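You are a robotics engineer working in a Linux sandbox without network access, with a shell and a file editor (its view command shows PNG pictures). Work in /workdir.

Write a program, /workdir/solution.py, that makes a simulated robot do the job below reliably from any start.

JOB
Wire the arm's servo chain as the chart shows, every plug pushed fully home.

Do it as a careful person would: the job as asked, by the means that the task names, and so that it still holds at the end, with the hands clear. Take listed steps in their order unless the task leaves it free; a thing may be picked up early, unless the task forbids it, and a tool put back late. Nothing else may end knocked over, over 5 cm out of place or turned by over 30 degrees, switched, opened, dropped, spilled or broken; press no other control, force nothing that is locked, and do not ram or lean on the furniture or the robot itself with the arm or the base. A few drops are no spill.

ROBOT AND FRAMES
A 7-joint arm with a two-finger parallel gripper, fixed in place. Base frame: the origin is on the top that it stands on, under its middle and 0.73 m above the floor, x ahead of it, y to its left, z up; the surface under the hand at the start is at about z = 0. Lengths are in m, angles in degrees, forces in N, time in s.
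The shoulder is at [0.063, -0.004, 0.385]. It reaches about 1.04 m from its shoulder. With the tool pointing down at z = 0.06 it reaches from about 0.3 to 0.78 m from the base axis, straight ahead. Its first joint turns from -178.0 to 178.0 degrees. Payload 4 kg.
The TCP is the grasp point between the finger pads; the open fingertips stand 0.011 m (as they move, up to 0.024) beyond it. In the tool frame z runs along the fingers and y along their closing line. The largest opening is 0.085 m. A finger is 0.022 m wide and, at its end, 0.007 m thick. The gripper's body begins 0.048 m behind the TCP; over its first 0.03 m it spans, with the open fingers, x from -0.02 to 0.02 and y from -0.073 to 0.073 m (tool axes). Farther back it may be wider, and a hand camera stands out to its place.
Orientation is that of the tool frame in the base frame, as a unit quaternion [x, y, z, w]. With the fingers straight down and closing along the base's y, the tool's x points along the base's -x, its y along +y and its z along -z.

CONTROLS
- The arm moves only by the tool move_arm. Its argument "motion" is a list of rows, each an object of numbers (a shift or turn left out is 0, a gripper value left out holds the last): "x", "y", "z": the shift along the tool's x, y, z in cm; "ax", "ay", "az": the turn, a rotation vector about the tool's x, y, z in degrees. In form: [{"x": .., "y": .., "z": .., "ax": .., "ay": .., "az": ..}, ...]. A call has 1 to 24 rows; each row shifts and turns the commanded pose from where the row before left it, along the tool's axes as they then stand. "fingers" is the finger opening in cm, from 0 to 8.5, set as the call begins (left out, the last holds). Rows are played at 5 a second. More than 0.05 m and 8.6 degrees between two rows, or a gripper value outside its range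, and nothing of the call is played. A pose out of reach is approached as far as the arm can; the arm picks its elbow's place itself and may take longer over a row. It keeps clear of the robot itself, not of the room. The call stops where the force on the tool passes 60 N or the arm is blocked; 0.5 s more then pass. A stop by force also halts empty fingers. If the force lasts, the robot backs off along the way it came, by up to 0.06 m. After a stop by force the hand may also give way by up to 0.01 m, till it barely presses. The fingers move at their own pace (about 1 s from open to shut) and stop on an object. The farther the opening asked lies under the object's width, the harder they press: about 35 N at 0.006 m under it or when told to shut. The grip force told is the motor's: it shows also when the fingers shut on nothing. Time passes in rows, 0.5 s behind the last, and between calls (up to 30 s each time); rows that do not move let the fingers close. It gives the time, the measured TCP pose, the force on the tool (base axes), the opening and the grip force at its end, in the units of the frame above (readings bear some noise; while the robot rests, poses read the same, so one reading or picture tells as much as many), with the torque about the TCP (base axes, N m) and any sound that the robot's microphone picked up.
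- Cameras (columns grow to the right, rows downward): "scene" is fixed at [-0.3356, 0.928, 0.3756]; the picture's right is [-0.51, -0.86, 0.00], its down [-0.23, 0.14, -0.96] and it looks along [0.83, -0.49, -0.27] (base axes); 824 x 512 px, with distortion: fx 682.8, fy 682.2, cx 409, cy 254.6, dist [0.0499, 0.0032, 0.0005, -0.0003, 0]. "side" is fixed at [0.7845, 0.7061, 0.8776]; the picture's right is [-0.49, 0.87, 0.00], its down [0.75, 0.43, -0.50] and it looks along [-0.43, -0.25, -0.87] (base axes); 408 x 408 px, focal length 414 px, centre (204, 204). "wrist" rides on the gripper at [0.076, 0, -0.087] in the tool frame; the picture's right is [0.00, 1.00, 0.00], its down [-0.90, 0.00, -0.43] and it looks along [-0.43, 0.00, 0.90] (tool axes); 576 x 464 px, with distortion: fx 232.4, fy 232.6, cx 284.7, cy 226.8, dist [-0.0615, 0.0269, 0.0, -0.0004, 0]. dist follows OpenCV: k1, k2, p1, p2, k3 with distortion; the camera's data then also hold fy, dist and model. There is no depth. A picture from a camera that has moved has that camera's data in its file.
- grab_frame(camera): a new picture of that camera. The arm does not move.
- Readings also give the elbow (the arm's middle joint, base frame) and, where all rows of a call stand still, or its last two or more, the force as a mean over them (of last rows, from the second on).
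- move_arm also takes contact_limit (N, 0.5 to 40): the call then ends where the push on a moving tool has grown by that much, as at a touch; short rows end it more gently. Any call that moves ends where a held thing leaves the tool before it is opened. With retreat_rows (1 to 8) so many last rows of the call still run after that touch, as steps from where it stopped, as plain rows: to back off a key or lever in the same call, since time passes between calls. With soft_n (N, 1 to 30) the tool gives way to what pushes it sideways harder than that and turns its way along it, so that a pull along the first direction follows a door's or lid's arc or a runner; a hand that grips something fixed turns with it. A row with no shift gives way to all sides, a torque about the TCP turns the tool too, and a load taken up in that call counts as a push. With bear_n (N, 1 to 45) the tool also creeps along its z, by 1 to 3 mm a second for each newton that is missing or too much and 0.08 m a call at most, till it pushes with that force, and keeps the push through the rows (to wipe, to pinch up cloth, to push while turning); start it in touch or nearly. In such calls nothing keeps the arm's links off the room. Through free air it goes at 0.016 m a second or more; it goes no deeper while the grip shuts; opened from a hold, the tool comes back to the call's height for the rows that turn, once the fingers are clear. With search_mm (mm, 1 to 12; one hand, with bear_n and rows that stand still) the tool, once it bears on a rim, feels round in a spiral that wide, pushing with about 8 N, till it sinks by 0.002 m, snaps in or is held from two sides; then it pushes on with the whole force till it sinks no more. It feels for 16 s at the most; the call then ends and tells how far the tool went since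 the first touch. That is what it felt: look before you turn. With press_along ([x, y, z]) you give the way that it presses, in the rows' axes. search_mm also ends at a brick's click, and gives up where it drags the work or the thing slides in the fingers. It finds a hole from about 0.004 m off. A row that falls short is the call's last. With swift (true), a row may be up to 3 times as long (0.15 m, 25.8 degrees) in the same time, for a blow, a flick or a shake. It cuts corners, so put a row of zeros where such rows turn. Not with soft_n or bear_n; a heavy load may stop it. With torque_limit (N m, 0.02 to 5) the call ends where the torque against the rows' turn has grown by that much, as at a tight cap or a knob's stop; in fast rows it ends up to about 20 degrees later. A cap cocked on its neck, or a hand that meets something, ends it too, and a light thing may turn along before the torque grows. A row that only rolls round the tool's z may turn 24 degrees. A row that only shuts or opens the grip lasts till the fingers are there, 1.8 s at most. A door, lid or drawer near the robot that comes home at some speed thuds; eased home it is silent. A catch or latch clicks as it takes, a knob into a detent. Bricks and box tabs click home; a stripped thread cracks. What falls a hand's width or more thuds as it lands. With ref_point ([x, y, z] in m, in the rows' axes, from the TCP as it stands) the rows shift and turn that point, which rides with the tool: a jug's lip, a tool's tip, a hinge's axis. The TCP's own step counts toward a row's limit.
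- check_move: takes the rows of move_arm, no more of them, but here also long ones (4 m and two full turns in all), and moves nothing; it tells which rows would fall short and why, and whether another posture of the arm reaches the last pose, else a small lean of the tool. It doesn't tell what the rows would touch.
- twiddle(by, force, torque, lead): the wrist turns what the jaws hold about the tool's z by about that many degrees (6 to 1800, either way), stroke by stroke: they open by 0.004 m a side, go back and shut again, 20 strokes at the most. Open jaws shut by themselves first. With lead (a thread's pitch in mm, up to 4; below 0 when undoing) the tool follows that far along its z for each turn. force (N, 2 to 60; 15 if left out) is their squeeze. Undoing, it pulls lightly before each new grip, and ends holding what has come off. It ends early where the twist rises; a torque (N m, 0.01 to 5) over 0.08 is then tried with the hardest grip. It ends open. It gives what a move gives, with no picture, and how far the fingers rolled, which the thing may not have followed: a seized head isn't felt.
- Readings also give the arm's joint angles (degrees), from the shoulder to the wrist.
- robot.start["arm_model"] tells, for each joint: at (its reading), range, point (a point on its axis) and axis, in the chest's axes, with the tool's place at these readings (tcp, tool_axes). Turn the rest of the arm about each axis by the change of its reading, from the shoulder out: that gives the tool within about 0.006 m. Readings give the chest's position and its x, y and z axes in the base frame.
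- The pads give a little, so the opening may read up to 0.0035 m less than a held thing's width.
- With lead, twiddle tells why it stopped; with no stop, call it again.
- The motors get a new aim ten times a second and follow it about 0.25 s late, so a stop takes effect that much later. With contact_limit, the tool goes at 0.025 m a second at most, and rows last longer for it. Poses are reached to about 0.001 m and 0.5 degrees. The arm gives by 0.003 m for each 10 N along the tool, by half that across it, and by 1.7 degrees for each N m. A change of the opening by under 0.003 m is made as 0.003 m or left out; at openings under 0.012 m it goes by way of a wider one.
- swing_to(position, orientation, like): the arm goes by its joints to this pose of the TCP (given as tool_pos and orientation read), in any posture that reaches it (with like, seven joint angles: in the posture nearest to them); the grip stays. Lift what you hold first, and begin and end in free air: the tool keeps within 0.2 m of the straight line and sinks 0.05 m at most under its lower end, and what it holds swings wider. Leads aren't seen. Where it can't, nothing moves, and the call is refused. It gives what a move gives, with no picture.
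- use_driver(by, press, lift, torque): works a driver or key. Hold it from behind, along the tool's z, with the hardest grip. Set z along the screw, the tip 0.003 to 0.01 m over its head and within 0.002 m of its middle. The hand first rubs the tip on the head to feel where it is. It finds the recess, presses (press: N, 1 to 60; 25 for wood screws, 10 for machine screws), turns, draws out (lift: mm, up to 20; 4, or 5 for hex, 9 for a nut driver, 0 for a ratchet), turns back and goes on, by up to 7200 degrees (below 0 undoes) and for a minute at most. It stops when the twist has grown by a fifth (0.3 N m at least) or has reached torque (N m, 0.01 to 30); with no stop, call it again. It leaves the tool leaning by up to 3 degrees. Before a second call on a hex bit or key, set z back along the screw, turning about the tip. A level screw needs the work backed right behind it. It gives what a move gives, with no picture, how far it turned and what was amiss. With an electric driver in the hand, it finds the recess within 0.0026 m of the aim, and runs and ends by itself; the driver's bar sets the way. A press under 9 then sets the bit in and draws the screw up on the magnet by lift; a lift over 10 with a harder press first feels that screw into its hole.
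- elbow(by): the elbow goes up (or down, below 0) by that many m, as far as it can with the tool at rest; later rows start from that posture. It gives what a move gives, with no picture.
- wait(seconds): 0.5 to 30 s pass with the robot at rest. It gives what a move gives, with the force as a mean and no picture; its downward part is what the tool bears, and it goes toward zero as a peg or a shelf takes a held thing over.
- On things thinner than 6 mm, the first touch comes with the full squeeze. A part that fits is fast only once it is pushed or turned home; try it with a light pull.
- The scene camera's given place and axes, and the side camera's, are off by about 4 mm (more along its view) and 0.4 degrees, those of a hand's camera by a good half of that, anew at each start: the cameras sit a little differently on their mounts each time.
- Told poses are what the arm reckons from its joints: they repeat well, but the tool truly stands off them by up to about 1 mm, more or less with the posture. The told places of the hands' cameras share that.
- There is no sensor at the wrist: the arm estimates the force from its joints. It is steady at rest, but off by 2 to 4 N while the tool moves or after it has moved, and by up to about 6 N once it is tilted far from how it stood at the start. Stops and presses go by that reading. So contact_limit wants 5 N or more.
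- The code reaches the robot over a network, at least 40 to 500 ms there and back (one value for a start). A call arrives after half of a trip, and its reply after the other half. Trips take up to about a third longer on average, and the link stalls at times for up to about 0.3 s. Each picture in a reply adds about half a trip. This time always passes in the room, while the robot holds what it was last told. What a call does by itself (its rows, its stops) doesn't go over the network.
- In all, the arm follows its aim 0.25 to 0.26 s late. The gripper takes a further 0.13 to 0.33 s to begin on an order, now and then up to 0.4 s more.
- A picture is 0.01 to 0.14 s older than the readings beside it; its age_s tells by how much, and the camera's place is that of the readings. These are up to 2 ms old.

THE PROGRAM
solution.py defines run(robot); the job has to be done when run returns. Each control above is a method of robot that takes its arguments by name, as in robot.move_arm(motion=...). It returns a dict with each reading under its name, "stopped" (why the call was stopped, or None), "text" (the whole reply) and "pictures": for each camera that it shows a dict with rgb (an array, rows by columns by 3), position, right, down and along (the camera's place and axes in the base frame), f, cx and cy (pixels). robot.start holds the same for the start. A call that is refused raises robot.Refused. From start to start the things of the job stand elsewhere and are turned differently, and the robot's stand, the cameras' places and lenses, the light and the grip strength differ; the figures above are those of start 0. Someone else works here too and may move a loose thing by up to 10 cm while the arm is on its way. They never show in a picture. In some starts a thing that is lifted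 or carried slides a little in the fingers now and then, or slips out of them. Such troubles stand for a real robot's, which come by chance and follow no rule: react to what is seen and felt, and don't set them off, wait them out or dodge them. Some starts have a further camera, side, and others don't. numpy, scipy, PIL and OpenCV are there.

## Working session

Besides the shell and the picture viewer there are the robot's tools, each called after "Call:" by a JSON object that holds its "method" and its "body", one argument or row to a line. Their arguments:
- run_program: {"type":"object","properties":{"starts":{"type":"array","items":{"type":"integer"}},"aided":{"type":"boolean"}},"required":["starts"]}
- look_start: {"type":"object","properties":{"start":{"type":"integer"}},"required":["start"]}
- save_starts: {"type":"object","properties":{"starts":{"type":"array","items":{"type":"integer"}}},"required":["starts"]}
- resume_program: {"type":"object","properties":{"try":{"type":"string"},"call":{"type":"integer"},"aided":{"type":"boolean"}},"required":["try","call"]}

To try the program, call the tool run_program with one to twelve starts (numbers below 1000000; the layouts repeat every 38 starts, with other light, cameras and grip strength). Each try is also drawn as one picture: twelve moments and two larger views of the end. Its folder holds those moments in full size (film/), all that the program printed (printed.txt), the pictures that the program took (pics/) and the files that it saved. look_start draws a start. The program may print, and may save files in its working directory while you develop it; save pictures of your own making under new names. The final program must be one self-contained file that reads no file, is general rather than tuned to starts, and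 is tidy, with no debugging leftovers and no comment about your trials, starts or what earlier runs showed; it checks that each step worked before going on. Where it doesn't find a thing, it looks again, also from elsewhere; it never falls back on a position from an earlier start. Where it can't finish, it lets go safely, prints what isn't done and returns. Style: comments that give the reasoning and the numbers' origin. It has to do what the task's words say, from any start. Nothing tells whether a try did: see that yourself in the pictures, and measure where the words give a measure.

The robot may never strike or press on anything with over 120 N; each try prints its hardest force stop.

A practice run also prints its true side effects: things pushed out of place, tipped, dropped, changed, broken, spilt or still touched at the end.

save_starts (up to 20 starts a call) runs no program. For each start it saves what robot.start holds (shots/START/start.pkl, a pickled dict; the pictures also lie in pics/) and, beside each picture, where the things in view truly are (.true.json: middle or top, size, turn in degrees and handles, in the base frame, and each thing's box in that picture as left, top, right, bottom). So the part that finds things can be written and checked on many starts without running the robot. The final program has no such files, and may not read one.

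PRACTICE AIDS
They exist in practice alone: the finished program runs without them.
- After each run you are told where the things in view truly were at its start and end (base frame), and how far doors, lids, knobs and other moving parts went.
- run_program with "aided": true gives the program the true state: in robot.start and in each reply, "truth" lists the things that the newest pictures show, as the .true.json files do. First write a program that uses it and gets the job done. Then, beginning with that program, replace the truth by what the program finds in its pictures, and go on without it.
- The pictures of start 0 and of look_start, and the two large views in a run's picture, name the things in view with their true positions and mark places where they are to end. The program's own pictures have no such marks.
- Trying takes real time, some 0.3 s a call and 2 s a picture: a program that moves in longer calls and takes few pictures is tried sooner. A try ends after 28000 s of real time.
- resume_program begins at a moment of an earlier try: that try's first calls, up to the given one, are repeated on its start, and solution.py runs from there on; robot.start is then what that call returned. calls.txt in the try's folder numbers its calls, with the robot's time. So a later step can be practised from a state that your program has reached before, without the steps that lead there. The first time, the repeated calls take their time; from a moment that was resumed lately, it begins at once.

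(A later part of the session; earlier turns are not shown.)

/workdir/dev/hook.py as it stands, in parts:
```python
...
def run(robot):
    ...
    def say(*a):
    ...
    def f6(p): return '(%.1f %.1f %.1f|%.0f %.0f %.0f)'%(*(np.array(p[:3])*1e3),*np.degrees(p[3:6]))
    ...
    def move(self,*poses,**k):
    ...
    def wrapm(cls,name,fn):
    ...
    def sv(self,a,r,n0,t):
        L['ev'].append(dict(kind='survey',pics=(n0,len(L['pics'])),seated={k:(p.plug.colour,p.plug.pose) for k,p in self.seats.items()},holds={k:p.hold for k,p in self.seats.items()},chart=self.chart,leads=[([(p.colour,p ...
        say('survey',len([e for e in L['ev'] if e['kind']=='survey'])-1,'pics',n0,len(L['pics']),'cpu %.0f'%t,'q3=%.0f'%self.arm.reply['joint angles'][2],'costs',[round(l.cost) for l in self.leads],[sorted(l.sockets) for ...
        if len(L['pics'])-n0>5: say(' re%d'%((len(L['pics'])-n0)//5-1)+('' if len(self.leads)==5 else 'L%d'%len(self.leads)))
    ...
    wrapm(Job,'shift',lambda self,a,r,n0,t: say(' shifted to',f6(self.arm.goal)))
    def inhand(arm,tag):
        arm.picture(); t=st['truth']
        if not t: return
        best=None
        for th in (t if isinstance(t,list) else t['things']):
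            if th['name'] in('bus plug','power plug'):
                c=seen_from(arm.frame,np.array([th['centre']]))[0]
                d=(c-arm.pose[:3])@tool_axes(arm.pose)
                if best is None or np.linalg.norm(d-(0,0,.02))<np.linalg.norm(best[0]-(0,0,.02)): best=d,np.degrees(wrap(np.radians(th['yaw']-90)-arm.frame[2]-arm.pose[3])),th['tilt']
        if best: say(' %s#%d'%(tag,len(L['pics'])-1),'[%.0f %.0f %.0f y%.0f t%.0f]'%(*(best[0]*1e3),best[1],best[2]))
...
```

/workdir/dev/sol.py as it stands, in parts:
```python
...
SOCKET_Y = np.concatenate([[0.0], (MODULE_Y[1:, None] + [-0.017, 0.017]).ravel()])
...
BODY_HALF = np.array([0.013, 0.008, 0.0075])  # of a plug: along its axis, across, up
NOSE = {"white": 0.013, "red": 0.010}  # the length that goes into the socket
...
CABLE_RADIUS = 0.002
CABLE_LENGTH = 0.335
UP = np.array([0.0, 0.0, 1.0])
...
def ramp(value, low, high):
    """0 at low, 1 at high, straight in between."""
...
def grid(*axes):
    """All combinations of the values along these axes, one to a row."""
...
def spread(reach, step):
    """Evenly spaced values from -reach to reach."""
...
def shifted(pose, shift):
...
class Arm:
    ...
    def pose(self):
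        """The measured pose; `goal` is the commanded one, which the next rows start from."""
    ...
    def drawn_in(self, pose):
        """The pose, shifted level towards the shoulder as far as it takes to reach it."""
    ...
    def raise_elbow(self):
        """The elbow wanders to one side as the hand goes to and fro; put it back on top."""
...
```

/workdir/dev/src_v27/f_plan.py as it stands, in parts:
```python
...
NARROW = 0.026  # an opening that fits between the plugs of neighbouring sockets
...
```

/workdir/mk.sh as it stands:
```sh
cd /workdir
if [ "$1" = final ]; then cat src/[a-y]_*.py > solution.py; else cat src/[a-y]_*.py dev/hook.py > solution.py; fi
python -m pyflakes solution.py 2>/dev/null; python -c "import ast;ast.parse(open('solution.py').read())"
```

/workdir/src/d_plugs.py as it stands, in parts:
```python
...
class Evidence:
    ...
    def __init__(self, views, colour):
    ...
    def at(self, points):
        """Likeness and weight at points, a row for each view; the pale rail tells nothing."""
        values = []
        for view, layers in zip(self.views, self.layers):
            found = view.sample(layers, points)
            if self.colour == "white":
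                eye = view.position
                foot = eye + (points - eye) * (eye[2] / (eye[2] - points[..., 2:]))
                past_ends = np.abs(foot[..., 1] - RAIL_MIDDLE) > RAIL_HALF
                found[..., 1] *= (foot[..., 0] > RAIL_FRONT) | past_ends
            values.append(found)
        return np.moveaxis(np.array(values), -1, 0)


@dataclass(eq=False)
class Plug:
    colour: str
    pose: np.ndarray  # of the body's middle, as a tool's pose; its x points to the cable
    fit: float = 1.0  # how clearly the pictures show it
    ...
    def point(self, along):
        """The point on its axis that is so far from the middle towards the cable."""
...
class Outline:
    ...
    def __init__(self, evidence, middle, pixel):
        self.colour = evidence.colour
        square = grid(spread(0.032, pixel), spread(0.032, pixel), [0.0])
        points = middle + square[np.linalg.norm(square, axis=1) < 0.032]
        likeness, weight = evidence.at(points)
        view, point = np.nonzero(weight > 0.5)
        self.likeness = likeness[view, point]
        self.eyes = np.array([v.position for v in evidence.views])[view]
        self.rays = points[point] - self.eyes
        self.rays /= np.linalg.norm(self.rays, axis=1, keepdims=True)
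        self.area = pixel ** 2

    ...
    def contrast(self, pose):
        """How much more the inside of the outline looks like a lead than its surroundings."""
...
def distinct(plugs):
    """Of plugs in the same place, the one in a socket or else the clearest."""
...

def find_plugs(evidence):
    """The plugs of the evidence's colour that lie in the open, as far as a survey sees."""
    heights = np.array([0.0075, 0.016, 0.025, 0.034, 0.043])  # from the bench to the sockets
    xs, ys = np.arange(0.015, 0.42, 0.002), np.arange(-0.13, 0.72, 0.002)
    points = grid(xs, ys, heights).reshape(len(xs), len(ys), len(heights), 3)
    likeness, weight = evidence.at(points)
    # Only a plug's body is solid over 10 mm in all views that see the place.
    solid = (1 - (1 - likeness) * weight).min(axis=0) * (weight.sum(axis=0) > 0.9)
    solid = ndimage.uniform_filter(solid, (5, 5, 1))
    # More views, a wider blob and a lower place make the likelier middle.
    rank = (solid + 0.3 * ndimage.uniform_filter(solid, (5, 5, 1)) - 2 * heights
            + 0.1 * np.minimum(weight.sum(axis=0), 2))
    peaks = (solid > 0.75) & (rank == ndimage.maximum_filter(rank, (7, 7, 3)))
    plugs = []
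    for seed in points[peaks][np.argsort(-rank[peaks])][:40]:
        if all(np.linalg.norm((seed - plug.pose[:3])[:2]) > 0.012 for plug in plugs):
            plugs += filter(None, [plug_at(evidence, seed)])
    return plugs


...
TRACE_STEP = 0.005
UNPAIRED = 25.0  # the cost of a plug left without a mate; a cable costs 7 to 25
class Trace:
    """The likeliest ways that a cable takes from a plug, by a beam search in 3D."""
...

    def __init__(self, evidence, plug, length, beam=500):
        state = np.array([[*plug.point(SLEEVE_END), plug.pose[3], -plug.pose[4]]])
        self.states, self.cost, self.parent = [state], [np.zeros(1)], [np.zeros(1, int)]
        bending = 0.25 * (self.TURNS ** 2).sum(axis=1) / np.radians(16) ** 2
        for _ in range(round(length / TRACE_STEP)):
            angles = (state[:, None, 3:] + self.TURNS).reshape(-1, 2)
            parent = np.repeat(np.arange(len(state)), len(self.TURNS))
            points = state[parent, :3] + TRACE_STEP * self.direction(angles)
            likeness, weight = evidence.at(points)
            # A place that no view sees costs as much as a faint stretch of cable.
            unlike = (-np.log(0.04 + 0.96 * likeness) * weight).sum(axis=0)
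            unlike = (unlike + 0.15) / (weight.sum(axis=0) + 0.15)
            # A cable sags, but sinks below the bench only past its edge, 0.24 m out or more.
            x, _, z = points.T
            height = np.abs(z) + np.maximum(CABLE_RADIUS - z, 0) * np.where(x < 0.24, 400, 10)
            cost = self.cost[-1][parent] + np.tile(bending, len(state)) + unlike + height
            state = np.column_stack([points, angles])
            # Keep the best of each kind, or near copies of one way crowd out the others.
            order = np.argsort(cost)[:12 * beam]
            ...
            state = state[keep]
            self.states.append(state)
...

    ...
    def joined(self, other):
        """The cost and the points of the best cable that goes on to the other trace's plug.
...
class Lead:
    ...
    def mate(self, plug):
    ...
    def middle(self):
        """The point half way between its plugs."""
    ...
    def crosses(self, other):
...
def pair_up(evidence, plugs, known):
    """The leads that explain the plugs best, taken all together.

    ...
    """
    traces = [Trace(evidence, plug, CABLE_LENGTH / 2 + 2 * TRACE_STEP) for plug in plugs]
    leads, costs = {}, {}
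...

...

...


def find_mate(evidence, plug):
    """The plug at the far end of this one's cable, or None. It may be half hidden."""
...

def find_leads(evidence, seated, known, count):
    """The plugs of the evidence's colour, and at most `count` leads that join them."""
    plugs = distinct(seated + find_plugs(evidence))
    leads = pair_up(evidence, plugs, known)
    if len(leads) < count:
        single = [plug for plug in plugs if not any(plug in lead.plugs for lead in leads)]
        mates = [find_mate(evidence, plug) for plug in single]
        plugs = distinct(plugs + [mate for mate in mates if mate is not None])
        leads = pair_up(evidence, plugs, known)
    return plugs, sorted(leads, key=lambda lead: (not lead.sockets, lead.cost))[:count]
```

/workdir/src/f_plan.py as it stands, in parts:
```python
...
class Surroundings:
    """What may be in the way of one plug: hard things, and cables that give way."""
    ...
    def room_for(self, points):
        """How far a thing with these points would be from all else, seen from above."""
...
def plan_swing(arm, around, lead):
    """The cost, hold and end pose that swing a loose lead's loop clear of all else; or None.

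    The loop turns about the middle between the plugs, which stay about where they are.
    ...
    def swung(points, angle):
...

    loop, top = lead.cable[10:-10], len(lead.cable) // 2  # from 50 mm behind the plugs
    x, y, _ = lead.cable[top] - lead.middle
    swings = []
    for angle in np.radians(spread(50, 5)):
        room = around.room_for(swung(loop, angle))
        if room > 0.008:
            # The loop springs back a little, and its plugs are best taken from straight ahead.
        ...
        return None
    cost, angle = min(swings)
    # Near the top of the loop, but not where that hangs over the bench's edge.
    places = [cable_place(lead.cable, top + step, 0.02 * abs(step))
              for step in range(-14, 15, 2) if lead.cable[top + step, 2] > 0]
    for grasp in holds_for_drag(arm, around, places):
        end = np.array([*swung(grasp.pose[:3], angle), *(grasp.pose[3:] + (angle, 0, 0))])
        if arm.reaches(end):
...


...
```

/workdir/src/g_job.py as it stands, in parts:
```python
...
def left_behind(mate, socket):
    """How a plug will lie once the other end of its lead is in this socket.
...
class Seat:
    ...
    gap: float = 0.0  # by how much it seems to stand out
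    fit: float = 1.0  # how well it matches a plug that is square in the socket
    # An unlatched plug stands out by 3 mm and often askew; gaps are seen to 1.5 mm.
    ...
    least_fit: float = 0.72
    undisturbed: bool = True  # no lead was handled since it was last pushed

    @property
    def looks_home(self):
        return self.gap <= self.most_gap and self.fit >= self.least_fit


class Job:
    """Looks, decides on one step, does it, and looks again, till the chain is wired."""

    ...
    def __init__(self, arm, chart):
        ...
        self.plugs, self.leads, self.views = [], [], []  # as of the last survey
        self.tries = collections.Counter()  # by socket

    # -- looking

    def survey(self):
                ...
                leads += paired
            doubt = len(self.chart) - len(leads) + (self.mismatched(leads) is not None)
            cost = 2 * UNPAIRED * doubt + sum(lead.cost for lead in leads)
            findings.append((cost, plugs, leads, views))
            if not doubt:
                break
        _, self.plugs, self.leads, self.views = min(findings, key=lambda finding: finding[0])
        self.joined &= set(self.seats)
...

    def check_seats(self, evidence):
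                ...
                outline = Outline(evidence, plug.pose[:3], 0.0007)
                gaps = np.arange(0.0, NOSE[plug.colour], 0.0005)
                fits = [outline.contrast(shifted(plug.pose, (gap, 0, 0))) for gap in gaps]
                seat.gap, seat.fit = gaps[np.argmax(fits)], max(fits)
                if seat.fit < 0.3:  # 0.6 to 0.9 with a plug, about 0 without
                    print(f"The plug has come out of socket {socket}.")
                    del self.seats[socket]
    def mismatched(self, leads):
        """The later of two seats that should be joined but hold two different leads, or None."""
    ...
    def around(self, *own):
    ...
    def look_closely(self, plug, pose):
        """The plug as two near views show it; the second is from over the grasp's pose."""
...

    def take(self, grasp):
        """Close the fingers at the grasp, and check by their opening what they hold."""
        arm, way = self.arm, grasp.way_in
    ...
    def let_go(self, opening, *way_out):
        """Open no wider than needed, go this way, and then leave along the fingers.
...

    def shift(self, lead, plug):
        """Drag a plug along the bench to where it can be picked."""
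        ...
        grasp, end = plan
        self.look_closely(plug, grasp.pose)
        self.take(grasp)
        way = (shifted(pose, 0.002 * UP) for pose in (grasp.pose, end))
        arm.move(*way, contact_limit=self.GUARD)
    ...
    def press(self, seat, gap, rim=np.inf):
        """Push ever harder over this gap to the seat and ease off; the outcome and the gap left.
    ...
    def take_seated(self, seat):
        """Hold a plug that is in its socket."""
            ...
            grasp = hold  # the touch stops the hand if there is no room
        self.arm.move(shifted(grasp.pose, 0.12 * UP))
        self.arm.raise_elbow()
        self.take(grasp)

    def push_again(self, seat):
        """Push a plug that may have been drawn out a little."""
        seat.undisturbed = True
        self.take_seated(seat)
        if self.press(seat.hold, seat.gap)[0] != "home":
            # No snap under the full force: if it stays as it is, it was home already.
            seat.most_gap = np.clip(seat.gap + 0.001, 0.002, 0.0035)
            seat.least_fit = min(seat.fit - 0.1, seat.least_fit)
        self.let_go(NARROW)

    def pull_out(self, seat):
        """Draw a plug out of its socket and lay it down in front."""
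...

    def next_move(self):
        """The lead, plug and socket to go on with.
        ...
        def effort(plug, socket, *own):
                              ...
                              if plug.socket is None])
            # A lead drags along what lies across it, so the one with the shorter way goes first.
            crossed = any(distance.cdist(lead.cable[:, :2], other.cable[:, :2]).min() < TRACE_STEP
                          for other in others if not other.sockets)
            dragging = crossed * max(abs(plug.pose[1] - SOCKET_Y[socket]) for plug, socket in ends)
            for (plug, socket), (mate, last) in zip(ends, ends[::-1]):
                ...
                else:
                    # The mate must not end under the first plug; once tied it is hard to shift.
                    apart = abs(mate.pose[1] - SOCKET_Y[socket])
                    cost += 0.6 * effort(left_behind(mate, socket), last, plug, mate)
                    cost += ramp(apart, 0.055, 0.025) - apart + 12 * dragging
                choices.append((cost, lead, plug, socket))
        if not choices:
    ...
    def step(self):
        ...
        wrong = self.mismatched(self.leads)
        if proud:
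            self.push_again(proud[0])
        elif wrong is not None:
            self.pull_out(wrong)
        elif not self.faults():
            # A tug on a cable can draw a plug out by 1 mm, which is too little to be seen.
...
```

View /workdir/m.png

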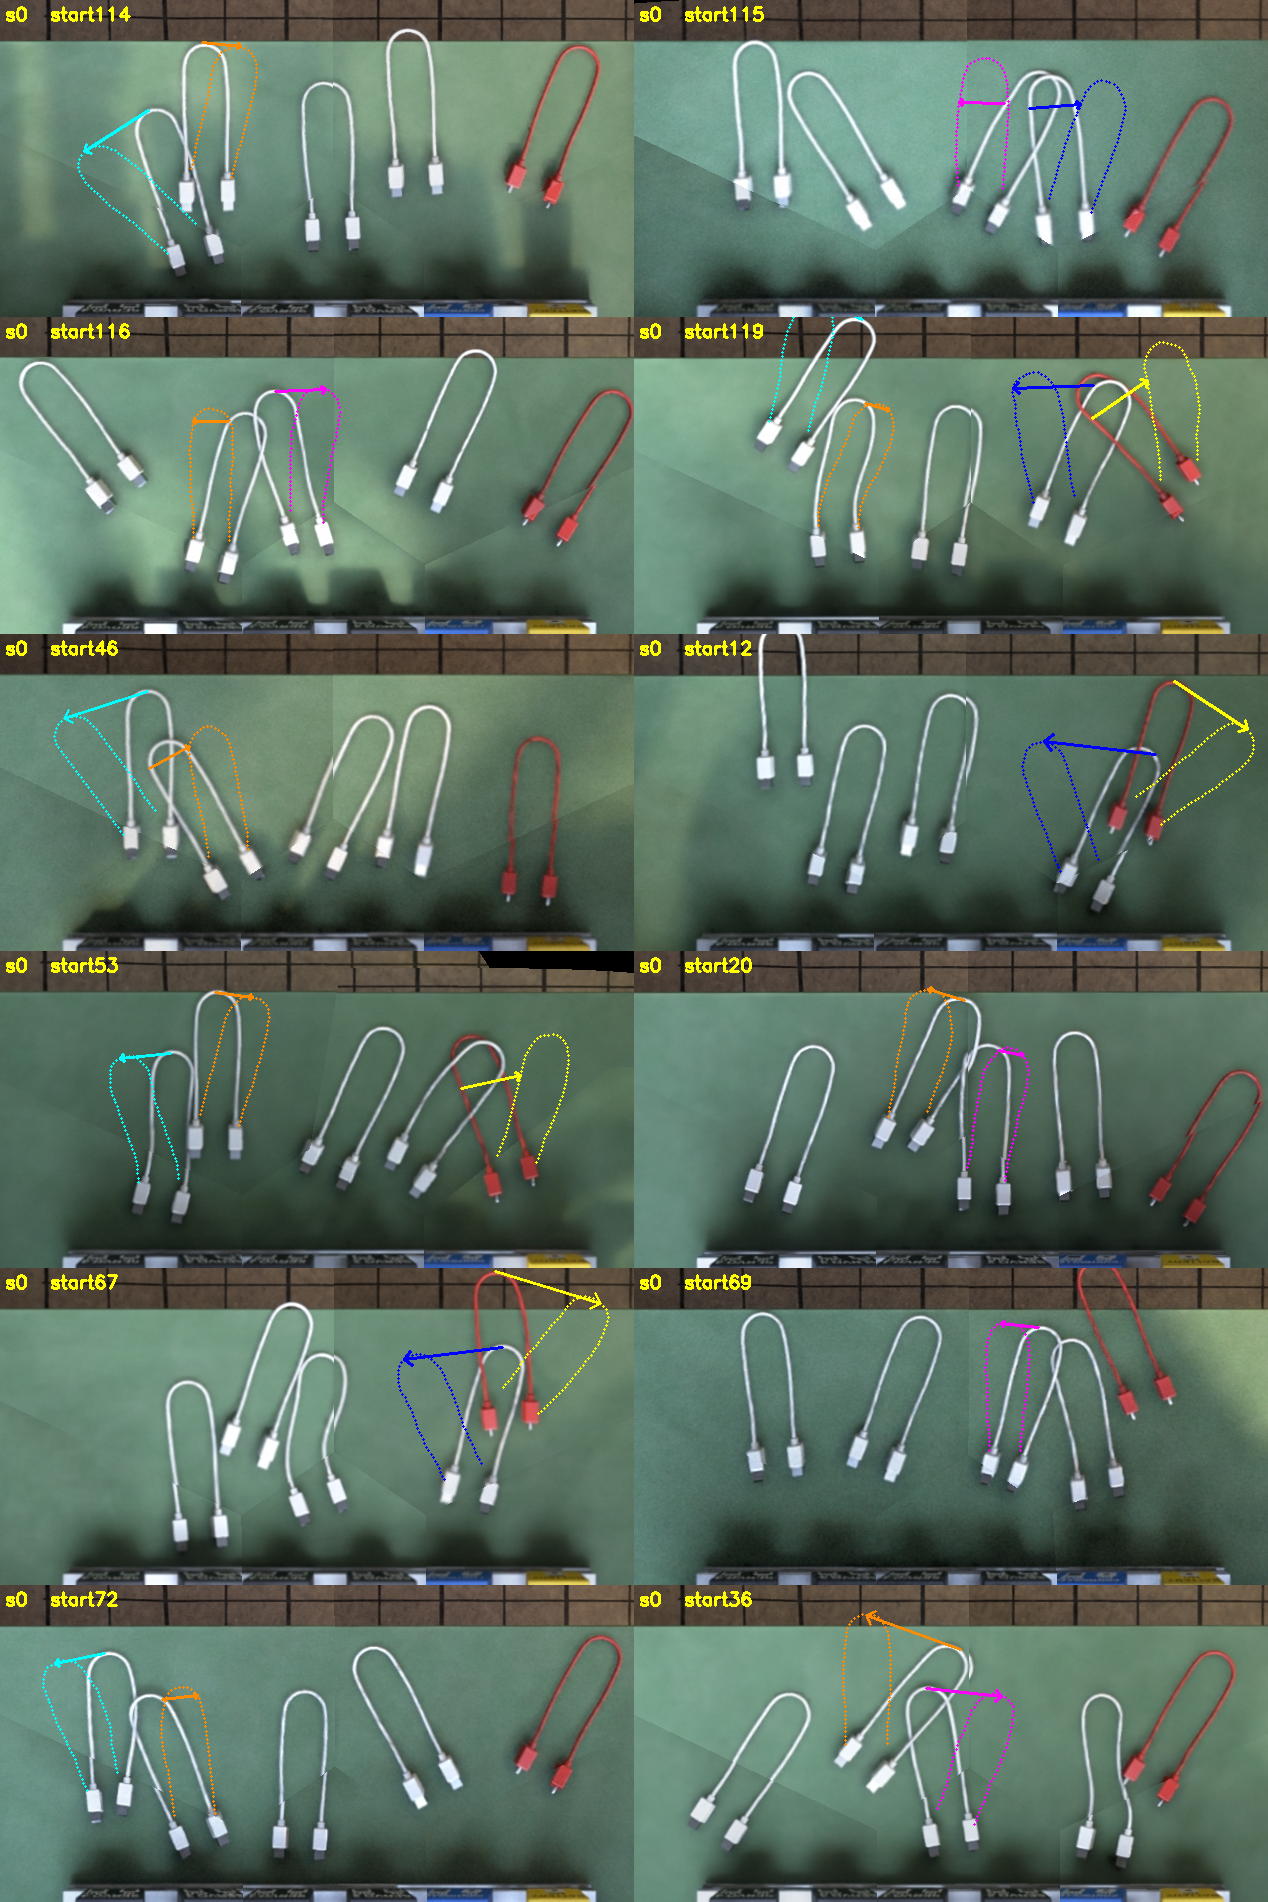

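```bash
cd /workdir; python - <<'EOF'
p='src/f_plan.py'; s=open(p).read()
s=s.replace('''    loop, top = lead.cable[10:-10], len(lead.cable) // 2  # from 50 mm behind the plugs
    x, y, _ = lead.cable[top] - lead.middle
    swings = []
    for angle in np.radians(spread(50, 5)):
        room = around.room_for(swung(loop, angle))
''','''    top = len(lead.cable) // 2
    x, y, _ = lead.cable[top] - lead.middle
    swings = []
    for angle in np.radians(spread(50, 5)):
        room = around.room_for(swung(lead.cable, angle))
''')
s=s.replace('''    cost, angle = min(swings)
''','''    cost, angle = min(swings)
    # The lower of two cables would carry the upper one along; they are 4 mm apart in height.
    near = distance.cdist(lead.cable[:, :2], around.cables[:, :2]) < 0.015
    mine, theirs = lead.cable[near.any(axis=1), 2], around.cables[near.any(axis=0), 2]
    cost += 150 * (theirs.mean() - np.maximum(mine, CABLE_RADIUS).mean())
''')
s=s.replace('''    """The cost, hold and end pose that swing a loose lead's loop clear of all else; or None.
''','''    """The cost, hold and end pose that swing a lead's loop off those it crosses; or None.
''')
open(p,'w').write(s)

p='src/d_plugs.py'; s=open(p).read()
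s=s.replace('''    def __init__(self, evidence, plug, length, beam=500):''','''    def __init__(self, evidence, plug, length=CABLE_LENGTH / 2 + 2 * TRACE_STEP, beam=500):''')
s=s.replace("Trace(evidence, plug, CABLE_LENGTH / 2 + 2 * TRACE_STEP) for plug","Trace(evidence, plug) for plug")
a=s.index("def find_leads(")
s=s[:a]+'''def find_leads(evidence, seated, known, count):
    """The plugs of the evidence's colour, and at most `count` leads that join them."""
    def single():
        return [plug for plug in plugs if not any(plug in lead.plugs for lead in leads)]

    plugs = distinct(seated + find_plugs(evidence))
    leads = pair_up(evidence, plugs, known)
    if len(leads) < count:
        plugs = distinct(plugs + list(filter(None, (find_mate(evidence, p) for p in single()))))
        leads = pair_up(evidence, plugs, known)
    leads = sorted(leads, key=lambda lead: (not lead.sockets, lead.cost))[:count]
    # Pale patches of the rail fit by up to 0.7, so a plug with no cable must be a clear one.
    rest = [plug for plug in single() if plug.fit > 0.75]
    if len(leads) == count - 1 and len(rest) == 2:
        # The last two belong together, even if their cable runs where it cannot be seen.
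        cost, cable = Trace(evidence, rest[0]).joined(Trace(evidence, rest[1]))
        leads, rest = leads + [Lead(tuple(rest), cable, min(cost, 2 * UNPAIRED))], []
    return [plug for lead in leads for plug in lead.plugs] + rest, leads
'''
s=s.replace('''def find_plugs(evidence):''','''def standing_out(evidence, plug):
    """How far a plug stands out of its socket: as far as all views see its back corners.

    Another plug behind it makes it look longer in some views, but never in all.
    """
    gaps = np.arange(0.0, NOSE[plug.colour], 0.00025)
    corners = plug.point(BODY_HALF[0]) + grid([0.0], [-0.0055, 0.0055], [-0.005, 0.005])
    solid = evidence.solid(corners + gaps[:, None, None] * (1, 0, 0)).min(axis=1)
    return gaps[np.argmax(np.append(solid[:-1] < 0.5, True))]


def find_plugs(evidence):''')
s=s.replace('''        return np.moveaxis(np.array(values), -1, 0)
''','''        return np.moveaxis(np.array(values), -1, 0)

    def solid(self, points):
        """The likeness in the view that speaks most against a lead at each point."""
        likeness, weight = self.at(points)
        return (1 - (1 - likeness) * weight).min(axis=0)
''')
s=s.replace('''    likeness, weight = evidence.at(points)
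    # Only a plug's body is solid over 10 mm in all views that see the place.
    solid = (1 - (1 - likeness) * weight).min(axis=0) * (weight.sum(axis=0) > 0.9)
    solid = ndimage.uniform_filter(solid, (5, 5, 1))
''','''    seen = evidence.at(points)[1].sum(axis=0)
    # Only a plug's body is solid over 10 mm in all views that see the place.
    solid = ndimage.uniform_filter(evidence.solid(points) * (seen > 0.9), (5, 5, 1))
''')
s=s.replace('''    rank = (solid + 0.3 * ndimage.uniform_filter(solid, (5, 5, 1)) - 2 * heights
            + 0.1 * np.minimum(weight.sum(axis=0), 2))
''','''    rank = (solid + 0.3 * ndimage.uniform_filter(solid, (5, 5, 1)) - 2 * heights
            + 0.1 * np.minimum(seen, 2))
''')
open(p,'w').write(s)

p='src/g_job.py'; s=open(p).read()
a=s.index("    fit: float = 1.0  # how well it matches"); b=s.index("class Job:")
s=s[:a]+'''    undisturbed: bool = True  # no lead was handled since it was last pushed

    @property
    def looks_home(self):
        """Glare adds up to 3.5 mm to the gap; the last of the way is told by feel alone."""
        return self.gap < 0.004


'''+s[b:]
s=s.replace('''        self.tries = collections.Counter()  # by socket
''','''        self.tries = collections.Counter()  # by socket
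        self.swung = set()  # leads whose loop was laid aside, by their place in the row
''')
s=s.replace('''            doubt = len(self.chart) - len(leads) + (self.mismatched(leads) is not None)
            cost = 2 * UNPAIRED * doubt + sum(lead.cost for lead in leads)
            findings.append((cost, plugs, leads, views))
            if not doubt:
                break
''','''            missing = len(self.chart) - len(leads) + (self.mismatched(leads) is not None)
            costs = [lead.cost for lead in leads] + [2.5 * UNPAIRED] * missing
            findings.append((sum(costs), plugs, leads, views))
            if max(costs) < 2 * UNPAIRED:
                break
''')
s=s.replace('''                gaps = np.arange(0.0, NOSE[plug.colour], 0.0005)
                fits = [outline.contrast(shifted(plug.pose, (gap, 0, 0))) for gap in gaps]
                seat.gap, seat.fit = gaps[np.argmax(fits)], max(fits)
                if seat.fit < 0.3:  # 0.6 to 0.9 with a plug, about 0 without
''','''                seat.gap = standing_out(evidence, plug)
                # The contrast is 0.55 to 0.95 with a plug, and about 0 without.
                if outline.contrast(shifted(plug.pose, (seat.gap, 0, 0))) < 0.3:
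''')
s=s.replace('''    def take(self, grasp):
''','''    def hover(self, grasp):
        """Go to above a grasp, clear of the modules and the loops."""
        self.arm.move(self.arm.drawn_in(shifted(grasp.pose, 0.12 * UP)))
        self.arm.raise_elbow()

    def take(self, grasp):
''')
s=s.replace('''        self.look_closely(plug, grasp.pose)
        self.take(grasp)
        way = (shifted(pose, 0.002''','''        self.hover(grasp)
        self.take(grasp)
        way = (shifted(pose, 0.002''')
s=s.replace('''    def shift(self, lead, plug):''','''    def swing(self, grasp, end):
        """Lift a loop just off the cable under it, and lay it aside."""
        self.hover(grasp)
        self.take(grasp)
        way = (shifted(pose, 0.01 * UP) for pose in (grasp.pose, end))
        self.arm.move(*way, shifted(end, 0.002 * UP), contact_limit=self.GUARD)
        self.let_go(grasp.opening)

    def shift(self, lead, plug):''')
s=s.replace('''        self.arm.move(shifted(grasp.pose, 0.12 * UP))
        self.arm.raise_elbow()
        self.take(grasp)
''','''        self.hover(grasp)
        self.take(grasp)
''')
s=s.replace('''        """Push a plug that may have been drawn out a little."""
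        seat.undisturbed = True
        self.take_seated(seat)
        if self.press(seat.hold, seat.gap)[0] != "home":
            # No snap under the full force: if it stays as it is, it was home already.
            seat.most_gap = np.clip(seat.gap + 0.001, 0.002, 0.0035)
            seat.least_fit = min(seat.fit - 0.1, seat.least_fit)
        self.let_go(NARROW)
''','''        """Push a plug that may have been drawn out a little; it snaps, or was home already."""
        seat.undisturbed = True
        self.take_seated(seat)
        self.press(seat.hold, seat.gap)
        self.let_go(NARROW)
''')
s=s.replace('''    def next_move(self):''','''    def next_swing(self):
        """A lead drags along what lies on it, so crossed loops are parted before the wiring.

        Returns the hold and the end pose of the next swing, or None. Each lead is swung once.
        """
        plans = []
        for place, lead in enumerate(sorted(self.leads, key=lambda lead: lead.middle[1])):
            others = [other for other in self.leads if other is not lead]
            if not self.seats and place not in self.swung and any(map(lead.crosses, others)):
                plan = plan_swing(self.arm, Surroundings(self.plugs, others, *lead.plugs), lead)
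                if plan is not None and plan[0] < 1.0:
                    plans.append((*plan, place))
        if not plans:
            return None
        _, grasp, end, place = min(plans, key=lambda plan: plan[0])
        self.swung.add(place)
        return grasp, end

    def next_move(self):''')
s=s.replace('''            # A lead drags along what lies across it, so the one with the shorter way goes first.
            crossed = any(distance.cdist(lead.cable[:, :2], other.cable[:, :2]).min() < TRACE_STEP
                          for other in others if not other.sockets)
''','''            # Of leads that still lie across each other, the one with the shorter way goes first.
            crossed = any(lead.crosses(other) for other in others if not other.sockets)
''')
s=s.replace('''                    # The mate must not end under the first plug; once tied it is hard to shift.
                    apart = abs(mate.pose[1] - SOCKET_Y[socket])
                    cost += 0.6 * effort(left_behind(mate, socket), last, plug, mate)
                    cost += ramp(apart, 0.055, 0.025) - apart + 12 * dragging
''','''                    # Once the lead is tied, its second plug is hard to shift.
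                    cost += 0.6 * max(effort(second, last, plug, mate)
                                      for second in (mate, left_behind(mate, socket)))
                    # The first plug must not end over the second, nor pass it and twist the loop.
                    apart = (mate.pose[1] - SOCKET_Y[socket]) * np.sign(last - socket)
                    cost += ramp(apart, 0.055, 0.025) + ramp(apart, 0.0, -0.02) - apart
                    cost += 12 * dragging
''')
s=s.replace('''        if proud:
            self.push_again(proud[0])
        elif wrong is not None:
            self.pull_out(wrong)
''','''        if proud and not proud[0].undisturbed:
            self.push_again(proud[0])
        elif proud or wrong is not None:
            self.pull_out(wrong or proud[0])
        elif (swing := self.next_swing()) is not None:
            self.swing(*swing)
''')
open(p,'w').write(s)

p='dev/hook.py'; s=open(p).read()
s=s.replace("' '.join('%d:%.1f/%.2f'%(k,p.gap*1e3,p.fit) for k,p in self.seats.items())","' '.join('%d:%.1f'%(k,p.gap*1e3) for k,p in self.seats.items())")
s=s.replace("    def inhand(arm,tag):","    wrapm(Job,'swing',lambda self,a,r,n0,t: say(' SWUNG',f6(a[0].pose),f6(a[1])))\n    def inhand(arm,tag):")
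open(p,'w').write(s)
EOF
sh mk.sh; python dev/lint.py; awk 'length>100' src/*.py; python --version; cd dev; python t37.py 029_start114 029_start115 029_start116 029_start119 027_start46 026_start12 027_start53 022_start20 027_start67 027_start69 027_start72 023_start36 022_start14 023_start30 022_start22
```

```text
undefined {'EXPERIMENT'}
unused {'_', '__init__'}
blank runs []
Python 3.13.15
029_start114 0 3:h7.5 c0.71(g0.00) a-35 | 4:h2.3 c3.38(g0.00) a45
029_start115 1 1:h4.5 c0.90(g0.27) a-25 | 2:h5.6 c0.27(g0.28) a25
029_start116 2 2:h2.7 c0.26(g0.00) a-20 | 3:h2.3 c0.34(g0.12) a15
029_start119 5 0:h5.0 c0.85(g0.20) a-35 | 1:h5.4 c0.67(g0.12) a35 | 3:h2.3 c0.63(g0.08) a-10 | 4:h5.3 c-0.04(g0.00) a25
027_start46 8 3:h3.8 c0.81(g0.19) a-20 | 4:h5.2 c0.82(g0.00) a30
026_start12 12 0:h5.9 none | 1:h2.3 c1.92(g0.26) a50
027_start53 15 0:h3.2 c1.69(g0.28) a-35 | 1:h7.3 none | 3:h7.2 c0.14(g0.00) a-10 | 4:h4.9 c1.04(g0.04) a20
022_start20 20 2:h5.4 c0.07(g0.04) a-10 | 3:h3.7 c0.53(g0.00) a15
027_start67 29 0:h5.7 none | 1:h2.6 c1.47(g0.04) a40
027_start69 31 1:h2.3 none | 2:h6.4 c-0.36(g0.04) a15
027_start72 34 3:h4.5 c0.81(g0.08) a-15 | 4:h7.5 c-0.06(g0.00) a20
023_start36 36 2:h3.7 c0.90(g0.08) a-30 | 3:h5.1 c0.44(g0.00) a40
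022_start14 14 0:h3.9 none | 1:h10.6 c-0.14(g0.00) a50
023_start30 30 0:h3.9 c1.49(g0.00) a-20 | 1:h9.0 c-0.14(g0.04) a10
022_start22 22 3:h10.2 c-0.05(g0.00) a-25 | 4:h5.8 none
```

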